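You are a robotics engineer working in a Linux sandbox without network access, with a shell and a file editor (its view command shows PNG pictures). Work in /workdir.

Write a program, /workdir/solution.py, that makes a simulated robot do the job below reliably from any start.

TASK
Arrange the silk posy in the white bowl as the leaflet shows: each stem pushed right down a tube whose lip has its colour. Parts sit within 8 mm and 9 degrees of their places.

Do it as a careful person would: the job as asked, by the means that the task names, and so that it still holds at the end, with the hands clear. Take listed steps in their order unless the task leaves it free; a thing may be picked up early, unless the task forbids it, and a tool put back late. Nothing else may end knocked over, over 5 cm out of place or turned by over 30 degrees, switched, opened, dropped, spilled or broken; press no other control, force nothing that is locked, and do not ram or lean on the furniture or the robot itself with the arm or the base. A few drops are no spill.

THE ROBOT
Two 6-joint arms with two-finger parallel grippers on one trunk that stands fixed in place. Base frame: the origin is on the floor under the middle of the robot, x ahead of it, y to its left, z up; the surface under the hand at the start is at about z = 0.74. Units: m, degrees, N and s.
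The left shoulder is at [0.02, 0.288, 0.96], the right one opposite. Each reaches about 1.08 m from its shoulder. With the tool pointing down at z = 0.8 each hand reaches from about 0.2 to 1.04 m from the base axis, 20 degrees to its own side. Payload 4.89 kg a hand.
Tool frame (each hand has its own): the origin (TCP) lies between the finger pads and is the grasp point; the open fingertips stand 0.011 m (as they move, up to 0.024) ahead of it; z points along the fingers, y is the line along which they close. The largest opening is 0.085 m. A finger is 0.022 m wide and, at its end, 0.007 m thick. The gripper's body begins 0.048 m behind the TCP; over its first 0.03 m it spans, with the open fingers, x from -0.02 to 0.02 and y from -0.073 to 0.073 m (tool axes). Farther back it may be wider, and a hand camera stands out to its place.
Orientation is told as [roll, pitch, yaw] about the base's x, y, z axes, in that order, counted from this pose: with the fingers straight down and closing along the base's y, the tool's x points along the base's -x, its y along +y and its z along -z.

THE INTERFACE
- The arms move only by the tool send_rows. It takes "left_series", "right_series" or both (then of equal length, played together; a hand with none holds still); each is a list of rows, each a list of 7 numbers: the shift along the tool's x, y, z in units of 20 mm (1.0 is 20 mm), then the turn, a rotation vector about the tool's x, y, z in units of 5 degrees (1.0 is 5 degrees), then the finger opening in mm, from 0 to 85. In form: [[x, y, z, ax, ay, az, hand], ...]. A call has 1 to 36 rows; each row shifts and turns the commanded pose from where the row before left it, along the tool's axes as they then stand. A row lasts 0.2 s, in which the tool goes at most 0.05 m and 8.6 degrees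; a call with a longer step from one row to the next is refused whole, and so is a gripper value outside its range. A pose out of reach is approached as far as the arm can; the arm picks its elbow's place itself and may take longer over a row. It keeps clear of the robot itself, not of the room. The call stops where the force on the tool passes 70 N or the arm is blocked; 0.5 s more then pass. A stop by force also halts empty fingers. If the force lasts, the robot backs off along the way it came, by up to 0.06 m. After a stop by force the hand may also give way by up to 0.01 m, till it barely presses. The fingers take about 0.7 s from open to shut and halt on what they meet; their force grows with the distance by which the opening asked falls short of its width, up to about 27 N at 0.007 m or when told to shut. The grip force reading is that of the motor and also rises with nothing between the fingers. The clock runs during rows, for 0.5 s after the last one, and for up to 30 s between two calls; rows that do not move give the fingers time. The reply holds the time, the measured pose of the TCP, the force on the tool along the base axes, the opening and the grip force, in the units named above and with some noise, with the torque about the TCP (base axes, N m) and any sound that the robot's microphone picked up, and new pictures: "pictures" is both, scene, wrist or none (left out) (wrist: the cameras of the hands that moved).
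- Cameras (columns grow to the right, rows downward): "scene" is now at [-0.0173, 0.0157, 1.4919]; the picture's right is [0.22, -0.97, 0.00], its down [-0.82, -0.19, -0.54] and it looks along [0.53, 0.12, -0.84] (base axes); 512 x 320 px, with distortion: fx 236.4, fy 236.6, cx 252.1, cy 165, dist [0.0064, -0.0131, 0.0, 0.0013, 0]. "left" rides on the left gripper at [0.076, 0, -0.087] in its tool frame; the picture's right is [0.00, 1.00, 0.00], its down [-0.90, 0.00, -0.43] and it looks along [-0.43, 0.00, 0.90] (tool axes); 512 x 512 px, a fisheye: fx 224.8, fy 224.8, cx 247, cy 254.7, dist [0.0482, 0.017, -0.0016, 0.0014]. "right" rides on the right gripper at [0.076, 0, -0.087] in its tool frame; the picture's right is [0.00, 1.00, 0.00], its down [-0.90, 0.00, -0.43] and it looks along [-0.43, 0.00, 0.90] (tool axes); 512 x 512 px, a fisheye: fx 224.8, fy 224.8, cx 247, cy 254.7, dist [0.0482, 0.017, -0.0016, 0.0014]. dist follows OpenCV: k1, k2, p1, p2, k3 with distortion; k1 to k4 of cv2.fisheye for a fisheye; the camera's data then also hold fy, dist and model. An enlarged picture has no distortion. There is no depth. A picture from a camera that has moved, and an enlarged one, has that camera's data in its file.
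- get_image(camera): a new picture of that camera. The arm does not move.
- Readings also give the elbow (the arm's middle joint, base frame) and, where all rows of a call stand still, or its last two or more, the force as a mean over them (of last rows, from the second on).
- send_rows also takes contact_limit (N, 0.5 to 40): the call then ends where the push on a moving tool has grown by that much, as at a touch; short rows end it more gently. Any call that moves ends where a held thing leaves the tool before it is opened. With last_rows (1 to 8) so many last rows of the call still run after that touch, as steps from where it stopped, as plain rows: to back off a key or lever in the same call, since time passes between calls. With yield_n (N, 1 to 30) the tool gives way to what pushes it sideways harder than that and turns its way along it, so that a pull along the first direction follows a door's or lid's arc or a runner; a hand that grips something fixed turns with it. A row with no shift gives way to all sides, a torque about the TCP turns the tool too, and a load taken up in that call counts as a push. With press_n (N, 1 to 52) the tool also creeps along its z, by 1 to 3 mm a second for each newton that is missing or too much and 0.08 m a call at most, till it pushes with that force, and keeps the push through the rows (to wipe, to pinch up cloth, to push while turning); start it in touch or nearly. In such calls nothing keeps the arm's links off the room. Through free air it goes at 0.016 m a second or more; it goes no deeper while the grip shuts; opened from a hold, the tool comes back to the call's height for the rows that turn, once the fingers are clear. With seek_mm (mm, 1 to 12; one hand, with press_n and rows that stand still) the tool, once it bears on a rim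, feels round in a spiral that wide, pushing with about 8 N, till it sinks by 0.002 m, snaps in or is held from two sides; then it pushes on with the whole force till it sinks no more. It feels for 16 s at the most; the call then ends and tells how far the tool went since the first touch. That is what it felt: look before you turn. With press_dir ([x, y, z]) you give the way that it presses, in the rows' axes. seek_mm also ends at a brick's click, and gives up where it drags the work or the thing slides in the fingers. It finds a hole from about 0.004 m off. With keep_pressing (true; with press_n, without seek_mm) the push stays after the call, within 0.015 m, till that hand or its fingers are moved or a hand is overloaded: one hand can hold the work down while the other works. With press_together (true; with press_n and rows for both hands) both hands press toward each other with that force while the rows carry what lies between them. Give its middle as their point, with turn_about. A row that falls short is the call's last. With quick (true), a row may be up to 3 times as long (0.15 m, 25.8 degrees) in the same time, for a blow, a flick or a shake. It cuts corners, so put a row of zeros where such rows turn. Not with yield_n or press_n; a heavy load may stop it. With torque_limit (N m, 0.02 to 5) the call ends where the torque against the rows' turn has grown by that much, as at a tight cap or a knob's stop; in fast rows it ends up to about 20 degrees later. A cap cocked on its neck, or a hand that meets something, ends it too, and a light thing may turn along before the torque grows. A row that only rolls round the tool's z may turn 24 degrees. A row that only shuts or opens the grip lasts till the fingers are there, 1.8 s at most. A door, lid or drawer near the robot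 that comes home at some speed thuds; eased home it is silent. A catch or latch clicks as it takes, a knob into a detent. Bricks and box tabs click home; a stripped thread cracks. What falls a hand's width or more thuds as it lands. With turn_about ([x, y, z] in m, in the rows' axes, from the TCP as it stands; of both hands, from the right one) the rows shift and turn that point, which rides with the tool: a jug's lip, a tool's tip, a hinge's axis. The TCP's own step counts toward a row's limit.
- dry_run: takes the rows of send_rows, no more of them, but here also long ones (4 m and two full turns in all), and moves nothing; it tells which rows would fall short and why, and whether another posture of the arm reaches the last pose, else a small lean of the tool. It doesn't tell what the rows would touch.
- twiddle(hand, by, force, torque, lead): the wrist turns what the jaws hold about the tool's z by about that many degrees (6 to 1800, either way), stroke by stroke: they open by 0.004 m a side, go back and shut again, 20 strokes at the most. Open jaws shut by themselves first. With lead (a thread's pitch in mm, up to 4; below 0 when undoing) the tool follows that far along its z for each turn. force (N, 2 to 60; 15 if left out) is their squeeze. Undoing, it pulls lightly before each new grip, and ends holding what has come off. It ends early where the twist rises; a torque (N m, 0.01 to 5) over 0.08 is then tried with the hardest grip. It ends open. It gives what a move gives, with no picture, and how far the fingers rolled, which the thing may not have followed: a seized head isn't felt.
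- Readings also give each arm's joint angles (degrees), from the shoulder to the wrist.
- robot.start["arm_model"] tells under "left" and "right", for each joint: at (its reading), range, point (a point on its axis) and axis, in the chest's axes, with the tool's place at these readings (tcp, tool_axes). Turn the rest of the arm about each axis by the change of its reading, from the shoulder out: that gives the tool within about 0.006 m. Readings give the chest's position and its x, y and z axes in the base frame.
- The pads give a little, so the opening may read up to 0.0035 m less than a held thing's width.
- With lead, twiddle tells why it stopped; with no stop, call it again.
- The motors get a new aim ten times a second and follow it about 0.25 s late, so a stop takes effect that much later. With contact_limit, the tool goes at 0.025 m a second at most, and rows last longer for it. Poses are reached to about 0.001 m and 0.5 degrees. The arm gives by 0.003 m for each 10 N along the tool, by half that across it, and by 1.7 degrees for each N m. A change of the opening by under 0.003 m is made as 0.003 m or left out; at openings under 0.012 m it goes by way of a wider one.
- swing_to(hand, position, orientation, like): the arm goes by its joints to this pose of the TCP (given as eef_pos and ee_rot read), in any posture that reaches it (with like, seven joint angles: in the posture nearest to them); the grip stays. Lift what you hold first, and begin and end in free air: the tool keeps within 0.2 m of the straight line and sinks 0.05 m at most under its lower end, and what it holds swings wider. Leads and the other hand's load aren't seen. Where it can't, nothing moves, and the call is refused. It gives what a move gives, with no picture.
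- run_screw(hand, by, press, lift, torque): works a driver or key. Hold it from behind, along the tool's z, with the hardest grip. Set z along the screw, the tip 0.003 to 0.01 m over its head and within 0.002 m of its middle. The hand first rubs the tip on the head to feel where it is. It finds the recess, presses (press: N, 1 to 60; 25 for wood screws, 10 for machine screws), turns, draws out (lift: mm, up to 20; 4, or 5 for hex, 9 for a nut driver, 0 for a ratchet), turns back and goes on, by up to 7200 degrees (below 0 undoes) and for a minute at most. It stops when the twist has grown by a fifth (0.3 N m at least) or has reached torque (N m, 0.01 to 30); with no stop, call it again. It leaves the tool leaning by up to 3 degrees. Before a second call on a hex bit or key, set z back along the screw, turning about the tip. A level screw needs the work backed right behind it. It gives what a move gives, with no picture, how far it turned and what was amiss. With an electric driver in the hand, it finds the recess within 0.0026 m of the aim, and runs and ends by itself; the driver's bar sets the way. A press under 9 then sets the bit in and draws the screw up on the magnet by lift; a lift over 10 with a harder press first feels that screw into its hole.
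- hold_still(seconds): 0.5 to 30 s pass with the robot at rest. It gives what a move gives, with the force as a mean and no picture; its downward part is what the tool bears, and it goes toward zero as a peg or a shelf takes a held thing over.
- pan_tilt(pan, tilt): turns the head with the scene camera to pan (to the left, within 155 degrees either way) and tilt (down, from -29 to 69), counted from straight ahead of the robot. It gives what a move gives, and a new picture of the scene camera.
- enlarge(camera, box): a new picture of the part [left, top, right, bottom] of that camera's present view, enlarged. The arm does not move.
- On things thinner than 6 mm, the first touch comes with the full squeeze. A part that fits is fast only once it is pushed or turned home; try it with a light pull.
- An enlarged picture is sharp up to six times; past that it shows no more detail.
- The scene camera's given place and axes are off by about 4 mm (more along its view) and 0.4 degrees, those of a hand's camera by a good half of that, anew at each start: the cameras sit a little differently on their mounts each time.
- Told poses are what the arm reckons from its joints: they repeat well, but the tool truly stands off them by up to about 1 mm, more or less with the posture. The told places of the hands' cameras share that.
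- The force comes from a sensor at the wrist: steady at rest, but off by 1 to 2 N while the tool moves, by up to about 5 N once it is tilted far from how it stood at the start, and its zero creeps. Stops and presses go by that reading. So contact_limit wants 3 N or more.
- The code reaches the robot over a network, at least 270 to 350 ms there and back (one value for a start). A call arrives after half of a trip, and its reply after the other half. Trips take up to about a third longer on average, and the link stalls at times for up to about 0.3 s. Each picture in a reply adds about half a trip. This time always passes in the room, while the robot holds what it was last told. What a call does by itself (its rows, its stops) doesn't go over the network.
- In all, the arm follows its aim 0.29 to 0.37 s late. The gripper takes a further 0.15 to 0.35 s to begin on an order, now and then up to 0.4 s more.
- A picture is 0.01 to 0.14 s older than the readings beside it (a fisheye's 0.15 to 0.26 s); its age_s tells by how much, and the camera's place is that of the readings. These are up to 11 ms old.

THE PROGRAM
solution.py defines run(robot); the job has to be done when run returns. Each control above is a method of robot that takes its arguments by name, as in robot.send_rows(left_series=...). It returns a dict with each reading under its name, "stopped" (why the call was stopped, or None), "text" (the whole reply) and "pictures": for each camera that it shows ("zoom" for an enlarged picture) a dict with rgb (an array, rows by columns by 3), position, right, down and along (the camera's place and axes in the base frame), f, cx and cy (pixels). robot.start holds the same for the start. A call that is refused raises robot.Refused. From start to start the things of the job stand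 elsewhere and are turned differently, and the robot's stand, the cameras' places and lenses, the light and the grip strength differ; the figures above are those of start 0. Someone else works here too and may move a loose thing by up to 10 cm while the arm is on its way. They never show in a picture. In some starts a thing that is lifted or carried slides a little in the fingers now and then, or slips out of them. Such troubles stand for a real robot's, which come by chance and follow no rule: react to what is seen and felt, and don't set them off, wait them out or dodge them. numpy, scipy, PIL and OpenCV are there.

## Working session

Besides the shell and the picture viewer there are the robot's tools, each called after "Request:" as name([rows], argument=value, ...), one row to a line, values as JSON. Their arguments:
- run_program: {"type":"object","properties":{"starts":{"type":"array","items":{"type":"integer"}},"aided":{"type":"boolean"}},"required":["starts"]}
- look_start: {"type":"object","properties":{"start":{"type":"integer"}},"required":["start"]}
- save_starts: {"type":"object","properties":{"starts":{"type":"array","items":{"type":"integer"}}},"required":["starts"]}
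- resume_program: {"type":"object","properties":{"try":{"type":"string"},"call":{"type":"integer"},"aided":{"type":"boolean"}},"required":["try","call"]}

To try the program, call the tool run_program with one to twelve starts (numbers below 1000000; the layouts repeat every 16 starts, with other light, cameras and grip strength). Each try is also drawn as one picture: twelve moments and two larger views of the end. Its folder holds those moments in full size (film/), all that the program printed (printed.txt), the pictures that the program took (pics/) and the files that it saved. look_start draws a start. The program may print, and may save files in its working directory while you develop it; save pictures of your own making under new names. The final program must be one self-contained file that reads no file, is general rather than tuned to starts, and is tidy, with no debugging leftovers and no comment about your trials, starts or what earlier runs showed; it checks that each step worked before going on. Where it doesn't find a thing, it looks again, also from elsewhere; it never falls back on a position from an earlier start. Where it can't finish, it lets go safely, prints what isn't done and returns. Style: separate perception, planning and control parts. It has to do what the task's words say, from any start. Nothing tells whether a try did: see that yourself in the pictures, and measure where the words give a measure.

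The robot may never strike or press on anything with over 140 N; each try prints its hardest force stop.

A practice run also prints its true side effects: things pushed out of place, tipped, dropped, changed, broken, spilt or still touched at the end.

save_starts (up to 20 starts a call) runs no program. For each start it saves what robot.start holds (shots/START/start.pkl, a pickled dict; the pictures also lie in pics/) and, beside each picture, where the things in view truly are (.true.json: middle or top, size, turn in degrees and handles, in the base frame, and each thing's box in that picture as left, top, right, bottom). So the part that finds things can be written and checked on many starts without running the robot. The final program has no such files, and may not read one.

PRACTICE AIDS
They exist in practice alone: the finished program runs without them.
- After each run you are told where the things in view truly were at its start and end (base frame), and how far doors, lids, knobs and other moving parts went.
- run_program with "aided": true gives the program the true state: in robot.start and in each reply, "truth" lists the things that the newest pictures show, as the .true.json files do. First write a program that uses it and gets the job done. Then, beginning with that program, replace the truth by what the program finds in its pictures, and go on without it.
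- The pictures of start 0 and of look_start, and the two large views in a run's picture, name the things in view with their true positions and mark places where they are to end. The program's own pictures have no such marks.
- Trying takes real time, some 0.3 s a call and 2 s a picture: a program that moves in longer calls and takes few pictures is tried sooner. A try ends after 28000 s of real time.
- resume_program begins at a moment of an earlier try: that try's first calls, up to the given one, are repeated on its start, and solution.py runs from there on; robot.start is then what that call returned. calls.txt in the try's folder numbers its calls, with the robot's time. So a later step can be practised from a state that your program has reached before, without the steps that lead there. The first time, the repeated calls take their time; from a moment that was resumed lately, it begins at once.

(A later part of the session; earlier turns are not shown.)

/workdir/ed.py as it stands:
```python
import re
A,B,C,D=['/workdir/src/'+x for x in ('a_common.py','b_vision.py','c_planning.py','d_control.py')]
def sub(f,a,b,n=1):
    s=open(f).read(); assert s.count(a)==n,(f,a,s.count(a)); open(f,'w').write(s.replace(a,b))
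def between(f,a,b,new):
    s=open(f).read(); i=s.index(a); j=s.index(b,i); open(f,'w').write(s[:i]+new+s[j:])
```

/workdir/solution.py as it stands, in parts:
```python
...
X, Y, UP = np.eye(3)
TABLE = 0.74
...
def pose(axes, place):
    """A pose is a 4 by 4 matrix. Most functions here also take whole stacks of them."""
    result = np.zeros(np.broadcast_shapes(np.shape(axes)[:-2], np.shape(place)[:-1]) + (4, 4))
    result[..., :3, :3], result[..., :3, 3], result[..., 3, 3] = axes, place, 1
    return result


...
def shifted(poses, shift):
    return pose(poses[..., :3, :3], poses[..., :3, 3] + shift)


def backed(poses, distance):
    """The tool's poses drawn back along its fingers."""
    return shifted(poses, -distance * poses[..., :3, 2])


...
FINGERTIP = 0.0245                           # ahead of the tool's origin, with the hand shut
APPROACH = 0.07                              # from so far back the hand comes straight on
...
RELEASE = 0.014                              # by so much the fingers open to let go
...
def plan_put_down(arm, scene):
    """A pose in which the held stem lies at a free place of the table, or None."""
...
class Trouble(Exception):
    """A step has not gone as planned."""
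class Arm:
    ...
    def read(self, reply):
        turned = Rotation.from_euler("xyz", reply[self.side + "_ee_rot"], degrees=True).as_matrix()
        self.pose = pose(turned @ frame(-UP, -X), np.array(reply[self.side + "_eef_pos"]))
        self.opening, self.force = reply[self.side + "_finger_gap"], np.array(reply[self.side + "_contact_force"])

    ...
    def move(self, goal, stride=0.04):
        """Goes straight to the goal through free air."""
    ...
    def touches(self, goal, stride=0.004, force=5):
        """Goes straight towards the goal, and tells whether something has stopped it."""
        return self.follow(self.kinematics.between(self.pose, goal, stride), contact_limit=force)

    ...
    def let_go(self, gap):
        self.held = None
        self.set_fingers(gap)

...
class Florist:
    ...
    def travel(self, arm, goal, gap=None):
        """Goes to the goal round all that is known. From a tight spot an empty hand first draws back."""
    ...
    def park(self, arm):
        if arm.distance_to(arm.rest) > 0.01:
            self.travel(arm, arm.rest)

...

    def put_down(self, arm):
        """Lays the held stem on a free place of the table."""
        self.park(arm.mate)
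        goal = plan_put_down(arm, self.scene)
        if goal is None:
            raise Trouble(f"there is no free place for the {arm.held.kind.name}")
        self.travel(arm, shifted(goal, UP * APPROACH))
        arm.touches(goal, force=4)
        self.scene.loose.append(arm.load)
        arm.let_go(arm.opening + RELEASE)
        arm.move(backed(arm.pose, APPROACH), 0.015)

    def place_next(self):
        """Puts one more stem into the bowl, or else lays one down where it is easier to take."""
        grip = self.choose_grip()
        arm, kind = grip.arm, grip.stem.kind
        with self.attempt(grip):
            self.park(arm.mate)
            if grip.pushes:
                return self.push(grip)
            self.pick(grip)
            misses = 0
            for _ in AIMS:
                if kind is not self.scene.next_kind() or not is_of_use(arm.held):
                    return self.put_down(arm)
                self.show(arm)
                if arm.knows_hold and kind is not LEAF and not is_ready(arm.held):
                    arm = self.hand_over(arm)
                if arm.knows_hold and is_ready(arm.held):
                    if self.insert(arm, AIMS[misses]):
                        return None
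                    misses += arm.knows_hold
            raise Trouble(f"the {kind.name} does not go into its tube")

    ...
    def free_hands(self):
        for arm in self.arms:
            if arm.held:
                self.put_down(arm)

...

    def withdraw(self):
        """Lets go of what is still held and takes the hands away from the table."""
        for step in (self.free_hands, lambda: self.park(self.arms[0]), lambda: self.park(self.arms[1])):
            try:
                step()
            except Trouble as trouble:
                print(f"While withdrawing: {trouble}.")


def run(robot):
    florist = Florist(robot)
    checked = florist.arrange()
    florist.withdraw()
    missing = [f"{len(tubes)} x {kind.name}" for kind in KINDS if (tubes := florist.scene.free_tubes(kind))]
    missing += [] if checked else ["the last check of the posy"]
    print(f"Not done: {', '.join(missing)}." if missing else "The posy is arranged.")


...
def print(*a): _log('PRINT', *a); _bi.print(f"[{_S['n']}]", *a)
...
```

Request:
run_program(starts=[33,17,1,26], aided=true)

```text
start 33: the program ran to its end; ended at 488 s after 187 calls; force stops 0; side effects: none; picture: runs/033_start33/film.png
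truly, at the start (base frame, m): posy bowl middle [0.518, 0.148, 0.779], turned -88.0 degrees; leaf sprig middle [0.336, 0.268, 0.75], turned 122.0 degrees; leaf sprig middle [0.352, 0.105, 0.75], turned -74.0 degrees; leaf sprig middle [0.345, 0.437, 0.75], turned -174.0 degrees; leaf sprig middle [0.394, -0.268, 0.75], turned 20.0 degrees; lavender stem middle [0.391, 0.394, 0.808], turned -90.0 degrees; lavender stem middle [0.436, -0.178, 0.808], turned 2.0 degrees; lavender stem middle [0.463, 0.544, 0.808], turned 90.0 degrees; lavender stem middle [0.501, -0.027, 0.808], turned -178.0 degrees; cream rose middle [0.552, 0.289, 0.752], turned 117.0 degrees; cream rose middle [0.364, 0.021, 0.751], turned -6.0 degrees; cream rose middle [0.339, 0.569, 0.75], turned -61.0 degrees; cream rose middle [0.319, -0.153, 0.752], turned -17.0 degrees; pink rose middle [0.694, 0.473, 0.752], turned 163.0 degrees; pink rose middle [0.549, 0.015, 0.751], turned 77.0 degrees; pink rose middle [0.376, 0.635, 0.752], turned 120.0 degrees
truly, at the end (base frame, m): posy bowl middle [0.518, 0.148, 0.779], turned -88.0 degrees; leaf sprig middle [0.513, 0.23, 0.836], turned 163.0 degrees; leaf sprig middle [0.352, 0.105, 0.75], turned -74.0 degrees; leaf sprig middle [0.345, 0.437, 0.75], turned -174.0 degrees; leaf sprig middle [0.6, 0.153, 0.836], turned 78.0 degrees; lavender stem middle [0.391, 0.394, 0.808], turned -90.0 degrees; lavender stem middle [0.436, -0.178, 0.808], turned 2.0 degrees; lavender stem middle [0.463, 0.544, 0.808], turned 90.0 degrees; lavender stem middle [0.501, -0.027, 0.808], turned -178.0 degrees; cream rose middle [0.552, 0.289, 0.752], turned 117.0 degrees; cream rose middle [0.364, 0.021, 0.751], turned -6.0 degrees; cream rose middle [0.609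, 0.449, 0.751], turned -1.0 degrees; cream rose middle [0.506, -0.314, 0.751], turned -149.0 degrees; pink rose middle [0.694, 0.473, 0.752], turned 163.0 degrees; pink rose middle [0.549, 0.015, 0.751], turned 77.0 degrees; pink rose middle [0.378, 0.633, 0.751], turned 120.0 degrees

start 17: the program ran to its end; ended at 344 s after 151 calls; force stops 0; side effects: none; picture: runs/033_start17/film.png
truly, at the start (base frame, m): posy bowl middle [0.518, 0.148, 0.779], turned -88.0 degrees; leaf sprig middle [0.336, 0.268, 0.75], turned 122.0 degrees; leaf sprig middle [0.352, 0.105, 0.75], turned -74.0 degrees; leaf sprig middle [0.345, 0.437, 0.75], turned -174.0 degrees; leaf sprig middle [0.394, -0.268, 0.75], turned 20.0 degrees; lavender stem middle [0.391, 0.394, 0.808], turned -90.0 degrees; lavender stem middle [0.436, -0.178, 0.808], turned 2.0 degrees; lavender stem middle [0.463, 0.544, 0.808], turned 90.0 degrees; lavender stem middle [0.501, -0.027, 0.808], turned -178.0 degrees; cream rose middle [0.552, 0.289, 0.752], turned 117.0 degrees; cream rose middle [0.364, 0.021, 0.751], turned -6.0 degrees; cream rose middle [0.339, 0.569, 0.75], turned -61.0 degrees; cream rose middle [0.319, -0.153, 0.752], turned -17.0 degrees; pink rose middle [0.694, 0.473, 0.752], turned 163.0 degrees; pink rose middle [0.549, 0.015, 0.751], turned 77.0 degrees; pink rose middle [0.376, 0.635, 0.752], turned 120.0 degrees
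truly, at the end (base frame, m): posy bowl middle [0.518, 0.148, 0.779], turned -88.0 degrees; leaf sprig middle [0.336, 0.268, 0.75], turned 122.0 degrees; leaf sprig middle [0.512, 0.231, 0.835], turned 151.0 degrees; leaf sprig middle [0.345, 0.437, 0.75], turned -174.0 degrees; leaf sprig middle [0.394, -0.268, 0.75], turned 20.0 degrees; lavender stem middle [0.391, 0.394, 0.808], turned -90.0 degrees; lavender stem middle [0.436, -0.178, 0.808], turned 2.0 degrees; lavender stem middle [0.463, 0.544, 0.808], turned 90.0 degrees; lavender stem middle [0.501, -0.027, 0.808], turned -178.0 degrees; cream rose middle [0.552, 0.289, 0.752], turned 117.0 degrees; cream rose middle [0.364, 0.021, 0.751], turned -6.0 degrees; cream rose middle [0.769, 0.418, 0.751], turned -1.0 degrees; cream rose middle [0.506, -0.312, 0.751], turned -150.0 degrees; pink rose middle [0.694, 0.473, 0.752], turned 163.0 degrees; pink rose middle [0.673, -0.266, 0.751], turned 178.0 degrees; pink rose middle [0.378, 0.633, 0.751], turned 120.0 degrees

start 1: the program ran to its end; ended at 374 s after 156 calls; force stops 0; side effects: none; picture: runs/033_start1/film.png
truly, at the start (base frame, m): posy bowl middle [0.518, 0.148, 0.779], turned -88.0 degrees; leaf sprig middle [0.336, 0.267, 0.75], turned 122.0 degrees; leaf sprig middle [0.352, 0.105, 0.75], turned -74.0 degrees; leaf sprig middle [0.345, 0.437, 0.75], turned -174.0 degrees; leaf sprig middle [0.394, -0.268, 0.75], turned 20.0 degrees; lavender stem middle [0.391, 0.394, 0.808], turned -90.0 degrees; lavender stem middle [0.436, -0.178, 0.808], turned 2.0 degrees; lavender stem middle [0.463, 0.544, 0.808], turned 90.0 degrees; lavender stem middle [0.501, -0.028, 0.808], turned -178.0 degrees; cream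 rose middle [0.552, 0.289, 0.752], turned 117.0 degrees; cream rose middle [0.364, 0.021, 0.751], turned -6.0 degrees; cream rose middle [0.339, 0.568, 0.75], turned -61.0 degrees; cream rose middle [0.319, -0.153, 0.752], turned -17.0 degrees; pink rose middle [0.695, 0.473, 0.752], turned 163.0 degrees; pink rose middle [0.549, 0.015, 0.751], turned 77.0 degrees; pink rose middle [0.376, 0.635, 0.752], turned 120.0 degrees
truly, at the end (base frame, m): posy bowl middle [0.518, 0.148, 0.779], turned -87.0 degrees; leaf sprig middle [0.336, 0.267, 0.75], turned 122.0 degrees; leaf sprig middle [0.511, 0.23, 0.835], turned 152.0 degrees; leaf sprig middle [0.345, 0.437, 0.75], turned -174.0 degrees; leaf sprig middle [0.6, 0.155, 0.836], turned 69.0 degrees; lavender stem middle [0.391, 0.394, 0.808], turned -90.0 degrees; lavender stem middle [0.436, -0.178, 0.808], turned 2.0 degrees; lavender stem middle [0.463, 0.544, 0.808], turned 90.0 degrees; lavender stem middle [0.501, -0.028, 0.808], turned -178.0 degrees; cream rose middle [0.552, 0.289, 0.752], turned 117.0 degrees; cream rose middle [0.364, 0.021, 0.751], turned -6.0 degrees; cream rose middle [0.61, 0.448, 0.751], turned -1.0 degrees; cream rose middle [0.506, -0.312, 0.751], turned -149.0 degrees; pink rose middle [0.695, 0.473, 0.752], turned 163.0 degrees; pink rose middle [0.549, 0.015, 0.751], turned 77.0 degrees; pink rose middle [0.378, 0.633, 0.751], turned 120.0 degrees

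start 26: the program ran to its end; ended at 383 s after 165 calls; force stops 0; side effects: none; picture: runs/033_start26/film.png
truly, at the start (base frame, m): posy bowl middle [0.571, 0.142, 0.779], turned -86.0 degrees; leaf sprig middle [0.669, 0.336, 0.75], turned 9.0 degrees; leaf sprig middle [0.54, -0.025, 0.75], turned -102.0 degrees; leaf sprig middle [0.705, 0.505, 0.75], turned 12.0 degrees; leaf sprig middle [0.427, -0.358, 0.75], turned -162.0 degrees; lavender stem middle [0.441, 0.344, 0.808], turned -90.0 degrees; lavender stem middle [0.442, -0.245, 0.808], turned 0.0 degrees; lavender stem middle [0.513, 0.494, 0.808], turned 90.0 degrees; lavender stem middle [0.512, -0.097, 0.808], turned 180.0 degrees; cream rose middle [0.426, 0.15, 0.751], turned 7.0 degrees; cream rose middle [0.353, -0.023, 0.751], turned 174.0 degrees; cream rose middle [0.378, 0.31, 0.752], turned 26.0 degrees; cream rose middle [0.662, -0.051, 0.752], turned 1.0 degrees; pink rose middle [0.444, 0.591, 0.752], turned 126.0 degrees; pink rose middle [0.454, -0.041, 0.769], turned 98.0 degrees; pink rose middle [0.404, 0.427, 0.752], turned -177.0 degrees
truly, at the end (base frame, m): posy bowl middle [0.571, 0.142, 0.779], turned -86.0 degrees; leaf sprig middle [0.653, 0.15, 0.835], turned 63.0 degrees; leaf sprig middle [0.54, -0.025, 0.75], turned -102.0 degrees; leaf sprig middle [0.563, 0.223, 0.836], turned 161.0 degrees; leaf sprig middle [0.579, 0.06, 0.836], turned -18.0 degrees; lavender stem middle [0.441, 0.344, 0.808], turned -90.0 degrees; lavender stem middle [0.442, -0.245, 0.808], turned 0.0 degrees; lavender stem middle [0.513, 0.494, 0.808], turned 90.0 degrees; lavender stem middle [0.512, -0.097, 0.808], turned 180.0 degrees; cream rose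 middle [0.426, 0.15, 0.751], turned 7.0 degrees; cream rose middle [0.715, -0.249, 0.751], turned -62.0 degrees; cream rose middle [0.378, 0.31, 0.752], turned 26.0 degrees; cream rose middle [0.662, -0.051, 0.752], turned 1.0 degrees; pink rose middle [0.444, 0.591, 0.752], turned 126.0 degrees; pink rose middle [0.454, -0.041, 0.769], turned 98.0 degrees; pink rose middle [0.404, 0.427, 0.752], turned -177.0 degrees
```

```bash
cd /workdir && export OMP_NUM_THREADS=1 && cat > e7.py <<'E'
from ed import *
between(D,'''    def put_down(self, arm):''','''    def place_next(self):''','''    def lower(self, arm, goal):
        """Lowers the held stem towards the goal till it touches, and lets go."""
        arm.touches(goal, force=4)
        self.scene.loose.append(arm.load)
        arm.let_go(arm.opening + RELEASE)
        arm.move(backed(arm.pose, APPROACH), 0.015)

    def put_down(self, arm):
        """Lays the held stem on a free place of the table."""
        self.park(arm.mate)
        goal = plan_put_down(arm, self.scene)
        if goal is None:
            raise Trouble(f"there is no free place for the {arm.held.kind.name}")
        self.travel(arm, shifted(goal, UP * APPROACH))
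        self.lower(arm, goal)

''')
between(D,'''    def withdraw(self):''','''

def run(robot):''','''    def withdraw(self):
        """Lets go of what is still held, if need be on the spot, and takes the hands away from the table."""
        with suppress(Trouble):
            self.free_hands()
        for arm in self.arms:
            try:
                if arm.held:
                    self.lower(arm, shifted(arm.pose, UP * (TABLE + FINGERTIP - arm.pose[2, 3])))
                self.park(arm)
            except Trouble as trouble:
                print(f"While withdrawing: {trouble}.")
''')
E
python3 e7.py; python3 build.py; cat build.py; python3 - <<'E'
import ast,re
src=open('/workdir/solution.py').read(); t=ast.parse(src)
defs=set()
for n in ast.walk(t):
    if isinstance(n,(ast.FunctionDef,ast.ClassDef)): defs.add(n.name)
    if isinstance(n,ast.Name) and isinstance(n.ctx,ast.Store): defs.add(n.id)
    if isinstance(n,ast.alias): defs.add(n.asname or n.name)
    if isinstance(n,ast.arg): defs.add(n.arg)
print('once:',[d for d in defs if len(re.findall(r'\b'+d+r'\b',src))<2])
import builtins
print('undefined:',{n.id for n in ast.walk(t) if isinstance(n,ast.Name) and n.id not in defs and not hasattr(builtins,n.id)} )
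for f in [n for n in ast.walk(t) if isinstance(n,ast.FunctionDef)]:
    st={n.id for n in ast.walk(f) if isinstance(n,ast.Name) and isinstance(n.ctx,ast.Store)}|{a.arg for a in f.args.args}; ld={n.id for n in ast.walk(f) if isinstance(n,ast.Name) and isinstance(n.ctx,ast.Load)}
    if st-ld-{'_','self'}: print('unused in',f.name,st-ld-{'_','self'})
print([(i+1,len(l)) for i,l in enumerate(src.split('\n')) if len(l)>124])
E
```

```text
1877 lines
import glob,sys
text=''.join(open(f).read() for f in sorted(glob.glob('/workdir/src/[a-d]_*.py')))
for extra in sys.argv[1:]: text+=open(extra).read()
open('/workdir/solution.py','w').write(text); compile(text,'s','exec'); print(len(text.splitlines()),'lines')
once: ['run', 'span']
undefined: {'trouble', 'refusal'}
[(674, 127), (925, 128), (1121, 129), (1158, 125), (1200, 128), (1277, 126), (1303, 126), (1487, 129)]
```

```bash
cd /workdir && awk 'length>120 {print FILENAME":"FNR": "$0}' src/*.py
```

```text
src/b_vision.py:366:             values = np.hstack([view.sample("stick", points[:, :split]), view.sample(self.kind.colour, points[:, split:])])
src/b_vision.py:421:     tries = [refine_stem(views, stem, None, spread, 12, Template.STICK_FIRST) for spread in (0.002, 0.005, 0.012, 0.012, 0.02)]
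src/c_planning.py:26:         points, axes, self.readings, self.limits = (np.array(model[k])[moving] for k in ("point", "axis", "at", "range"))
src/c_planning.py:42:         bearing = np.arctan2(wrist[..., 1], wrist[..., 0]) - np.arcsin(np.clip(self.offset / length(wrist[..., :2]), -1, 1))
src/c_planning.py:47:         bend = np.arccos(np.clip((dot(end, end) - self.upper ** 2 - self.fore ** 2) / (2 * self.upper * self.fore), -1, 1))
src/c_planning.py:95:             largest = np.degrees(Rotation.from_matrix((np.linalg.inv(poses[:-1]) @ poses[1:])[:, :3, :3]).magnitude().max())
src/c_planning.py:150:             distances.append(np.max([local @ LEAFLET_FACE, np.abs(local[..., 1]) - LEAFLET_WIDTH / 2, height - LEAFLET_TOP], 0))
src/c_planning.py:346:         for place, slant in product(np.arange(kind.bare - 0.013, 0.008, -0.01), (58, 70, 82, 94, 106, -58, -70, -82, -94, -106)):
src/c_planning.py:383:         for room in (obstacles.room_for_spheres(centres + shifts[:, None], radii), obstacles.room_for_hand(poses, grip.gap)):
src/c_planning.py:425:     veer, lean, aside, side = grid(np.arange(-30, 31, 10), np.arange(-45, 46, 15), [0, 0.007, -0.007], [1, -1]).reshape(-1, 4).T
src/c_planning.py:432:              + 10 * near_edge(fixed.scene, stem.head + PUSH * ways) ** 2 + cost_of_coming(arm, poses, gap, fixed, loose))
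src/c_planning.py:477:     wanted = ([stem for stem in scene.loose if may_roll_off(stem)] or [stem for stem in scene.loose if gets_shut_in(stem)]
src/c_planning.py:483:             if other not in wanted and apart(stem, other) < 0.1 and cost_of(grip := best_grip(other)) < cost_of(best) - 2:
src/c_planning.py:502:     for x, y, z, lean, quarter in product((0.44, 0.52), np.arange(-0.18, 0.5, 0.06), (0.91, 0.97, 1.03), (35, 50), (90, -90)):
src/c_planning.py:528:         return crowding(np.min(rooms, 0), 0.015, 0.04) + crowding(np.array([*map(between_arms, choices[part])]), 0.008, 0.025)
src/c_planning.py:568:                  + (obstacles.room_for_spheres(sight, np.zeros(1)) < 0.002) - 12 * length(lip - arm.mate.kinematics.base))
src/d_control.py:111:         rays, centre = unit(within(self.pose, points) - CAMERA_PLACE) @ CAMERA_AXES, np.array([self.lens["cx"], self.lens["cy"]])
src/d_control.py:138:         return Obstacles(self.scene, stems + ([arm.mate.load] if arm.mate.held else []), body_of(arm.mate, arm.mate.pose))
```

```bash
cd /workdir && ls && wc -l src/*.py solution.py
```

```text
all.sh
base.py
build.py
data
depths.py
dev.py
e1.py
e2.py
e3.py
e4.py
e5.py
e6.py
e7.py
ed.py
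ev.py
exp1.py
exp2.py
exp3.py
exp4.py
exp5.py
fitbowl.py
fitbowl2.py
grips.py
hist.py
hook.py
hook_short.py
mkx.py
mock.py
mont.py
o1.txt
o2.txt
pics
q.py
runs
shots
solution.py
src
src_v1
src_v2
src_v3
src_v4
src_v6
start0
t.py
t10.py
t11.py
t12.py
t13.py
t14.py
t15.py
t16.py
t17.py
t18.py
t19.py
t2.py
t20.py
t21.py
t22.py
t23.py
t24.py
t25.py
t26.py
t27.py
t28.py
t3.py
t30.py
t31.py
t32.py
t33.py
t34.py
t35.py
t36.py
t3_old.txt
t4.py
t5.py
t6.py
t7.py
t8.py
t9.py
v
verify.py
x1.py
x2.py
x3.py
x4.py
x5.py
xbase.py
   253 src/a_common.py
   522 src/b_vision.py
   601 src/c_planning.py
   501 src/d_control.py
  1877 solution.py
  3754 total
```

```bash
cd /workdir && cat src/a_common.py
```

```text
"""Arranges the silk posy in the white bowl, in the order of the leaflet.

Perception finds the bowl, the blocks, the leaflet and the stems in pictures of
the two hand cameras. Planning chooses grips, a hand-over and paths that keep
clear of all these. Control moves the arms and checks every step.

Lengths are in metres and angles in degrees, in the robot's base frame.
"""
from contextlib import contextmanager, suppress
from dataclasses import dataclass, field, replace
from functools import cache
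from itertools import cycle, product

import cv2
import numpy as np
from scipy import ndimage
from scipy.optimize import least_squares
from scipy.spatial.transform import Rotation

# =============================================================================
# Geometry, and the shapes of the things
# =============================================================================

X, Y, UP = np.eye(3)
TABLE = 0.74
RANDOM = np.random.default_rng(0)


def length(v):
    return np.linalg.norm(v, axis=-1)


def dot(a, b):
    return np.sum(a * b, axis=-1)


def unit(v):
    v = np.asarray(v, float)
    return v / np.maximum(length(v), 1e-9)[..., None]


def heading(degrees):
    """The level unit vector at that bearing."""
    a = np.radians(degrees)
    return np.stack([np.cos(a), np.sin(a), np.zeros_like(a)], -1)


def turn(axis, degrees):
    return Rotation.from_rotvec(unit(axis) * np.radians(degrees)).as_matrix()


def frame(z, x):
    """The rotation with the given z axis whose x axis is nearest to x."""
    z = unit(z)
    y = unit(np.cross(z, x))
    return np.stack(np.broadcast_arrays(np.cross(y, z), y, z), -1)


def angle_between(a, b):
    return np.degrees(np.arccos(np.clip(dot(unit(a), unit(b)), -1, 1)))


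def grid(*ranges):
    """All combinations of the given values, along the last axis."""
    return np.stack(np.meshgrid(*ranges, indexing="ij"), -1)


def pose(axes, place):
    """A pose is a 4 by 4 matrix. Most functions here also take whole stacks of them."""
    result = np.zeros(np.broadcast_shapes(np.shape(axes)[:-2], np.shape(place)[:-1]) + (4, 4))
    result[..., :3, :3], result[..., :3, 3], result[..., 3, 3] = axes, place, 1
    return result


def carried(poses, points):
    """Points that are given in the poses' own axes, in the base frame."""
    return points @ np.swapaxes(poses[..., :3, :3], -1, -2) + poses[..., None, :3, 3]


def within(poses, points):
    """Points of the base frame, in the poses' own axes."""
    return (points - poses[..., None, :3, 3]) @ poses[..., :3, :3]


def shifted(poses, shift):
    return pose(poses[..., :3, :3], poses[..., :3, 3] + shift)


def backed(poses, distance):
    """The tool's poses drawn back along its fingers."""
    return shifted(poses, -distance * poses[..., :3, 2])


def tilt(poses):
    return angle_between(poses[..., :3, 2], -UP)


def box_distance(points, low, high):
    outside = np.maximum(low - points, points - high)
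    return length(np.maximum(outside, 0)) + np.minimum(outside.max(-1), 0)


def hand_boxes(gap):
    """The lowest and highest corners of boxes round the hand's parts, in the tool's axes."""
    h = gap * 500
    finger = np.array([[[-11, h, 18.5], [11, h + 7, 24.5]],
                       [[-11, h, -12.5], [11, h + 11.5, 18.5]],
                       [[-15, h - 1, -31], [15, h + 30, -11.5]]])
    body = [[[-22, -h - 45, -48], [22, h + 45, -31]],
            [[-24, -73, -95], [24, 73, -48]],
            [[-42, -42, -135], [42, 42, -90]],
            [[30, -20, -125], [100, 20, -75]],
            [[-61, -21, -126], [-28, 21, -75]]]
    return np.concatenate([finger, np.sort(finger * [1, -1, 1], 1), body]) / 1000


@dataclass(frozen=True)
class Kind:
    """A kind of stem. Places along it count from the tip of its stick."""
    name: str
    count: int
    length: float
    bare: float      # length of the bare stick
    head: float      # place of the middle of the head
    width: float     # of the head
    colour: str      # of the head
    lip: str         # colour of the lips of its tubes
    ring: tuple      # those lips in the bowl: radius, height, outward lean, bearing
    slant: float     # between the stem and the fingers that put it in

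    @property
    def span(self):
        """The length of the head."""
        return self.length - self.bare


LEAF = Kind("leaf sprig", 4, 0.122, 0.063, 0.095, 0.036, "green", "lime", (0.062, 0.8118, 36, 0), 64)
LAVENDER = Kind("lavender stem", 4, 0.119, 0.068, 0.095, 0.015, "purple", "purple", (0.0714, 0.8117, 36, 45), 38)
CREAM = Kind("cream rose", 4, 0.125, 0.083, 0.111, 0.040, "cream", "cream", (0.0447, 0.8154, 24, 45), 28)
PINK = Kind("pink rose", 4, 0.145, 0.103, 0.131, 0.040, "pink", "pink", (0.026, 0.8169, 15.5, 0), 20)
RED = Kind("red rose", 1, 0.162, 0.118, 0.147, 0.044, "red", "red", (0.0, 0.8179, 0, 0), 12)
KINDS = (LEAF, LAVENDER, CREAM, PINK, RED)  # in the order of the leaflet
TUBES = [(kind, 90 * i) for kind in KINDS for i in range(kind.count)]

STICK_RADIUS = 0.0023
TUBE_DEPTH = 0.030
LIP_RADIUS, LIP_HEIGHT = 0.0076, 0.0045
BOWL_RADIUS, BOWL_RIM = 0.081, 0.791
BLOCK_HALF, BLOCK_TOP, HOLE_BOTTOM = 0.091, 0.7745, 0.748
LEAFLET_WIDTH, LEAFLET_TOP = 0.427, 1.005
LEAFLET_FACE = unit([-0.866, 0, 0.5])  # the normal of its slanted front, in its own axes


@dataclass(eq=False)
class Stem:
    kind: Kind
    tip: np.ndarray
    axis: np.ndarray  # from the tip to the head
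    score: float = 1.0

    def at(self, place):
        return self.tip + np.multiply.outer(place, self.axis)

    @property
    def head(self):
        return self.at(self.kind.head)

    @property
    def ends(self):
        return self.at(np.array([0, self.kind.length]))

    @property
    def is_upright(self):
        return self.axis[2] > 0.9

    def moved(self, by):
        """The stem after the motion that a pose stands for."""
        return replace(self, tip=carried(by, self.tip[None])[0], axis=by[:3, :3] @ self.axis)

    def spheres(self):
        """Centres and radii of spheres that fill the stem's shape."""
        kind = self.kind
        if kind is LEAF:
            head = [(0.070, 0.007), (0.082, 0.014), (0.095, 0.018), (0.106, 0.017)]
        elif kind is LAVENDER:
            head = [(place, 0.0078) for place in np.linspace(0.077, 0.112, 6)]
        else:
            head = [(kind.bare + 0.004, 0.004), (kind.bare + 0.011, 0.008), (kind.head - 0.002, kind.width / 2)]
        places, radii = np.array([(place, STICK_RADIUS) for place in np.arange(0.002, kind.bare, 0.004)] + head).T
        return self.at(places), radii


def spheres_of(stems):
    parts = [stem.spheres() for stem in stems] + [(np.zeros((0, 3)), np.zeros(0))]
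    return tuple(np.concatenate(part) for part in zip(*parts))


@dataclass
class Placed:
    """Where a thing stands on the table, and how it is turned."""
    x: float
    y: float
    yaw: float

    @property
    def centre(self):
        return np.array([self.x, self.y, TABLE])

    def local(self, points):
        return (points - self.centre) @ turn(UP, self.yaw)


class Bowl(Placed):
    def tube(self, index):
        """The middle of the top of a tube's lip, and the tube's upward axis."""
        kind, step = TUBES[index]
        radius, height, lean, bearing = kind.ring
        out, lean = heading(self.yaw + bearing + step), np.radians(lean)
        return self.centre + out * radius + UP * (height - TABLE), out * np.sin(lean) + UP * np.cos(lean)

    def lips(self):
        return np.array([top - axis * LIP_HEIGHT / 2 for top, axis in map(self.tube, range(len(TUBES)))])

    def seated(self, index):
        """The stem as it stands when it is right down that tube."""
        lip, axis = self.tube(index)
        return Stem(TUBES[index][0], lip - axis * TUBE_DEPTH, axis)


@dataclass
class Scene:
    """All that is known about the table."""
    bowl: Bowl = None
    leaflet: Placed = None  # the middle of its lower front edge
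    blocks: list = field(default_factory=list)
    loose: list = field(default_factory=list)  # stems that are not yet in the bowl
    filled: set = field(default_factory=set)   # tubes that hold their stem
    table: np.ndarray = None                   # the cells of the table top
    clutter: np.ndarray = None                 # places where other things stand on it
    given_up: set = field(default_factory=set)  # kinds whose tubes cannot all be filled

    def posy(self, tubes=()):
        """The stems in the bowl, once those tubes are filled as well."""
        return [self.bowl.seated(index) for index in sorted(self.filled.union(tubes))]

    def is_at_block(self, point, margin):
        return any(np.abs(block.local(point)[:2]).max() < BLOCK_HALF + margin for block in self.blocks)

    def free_tubes(self, kind):
        return [index for index, tube in enumerate(TUBES) if tube[0] is kind and index not in self.filled]

    def next_kind(self):
        return next((kind for kind in KINDS if self.free_tubes(kind) and kind not in self.given_up), None)
```

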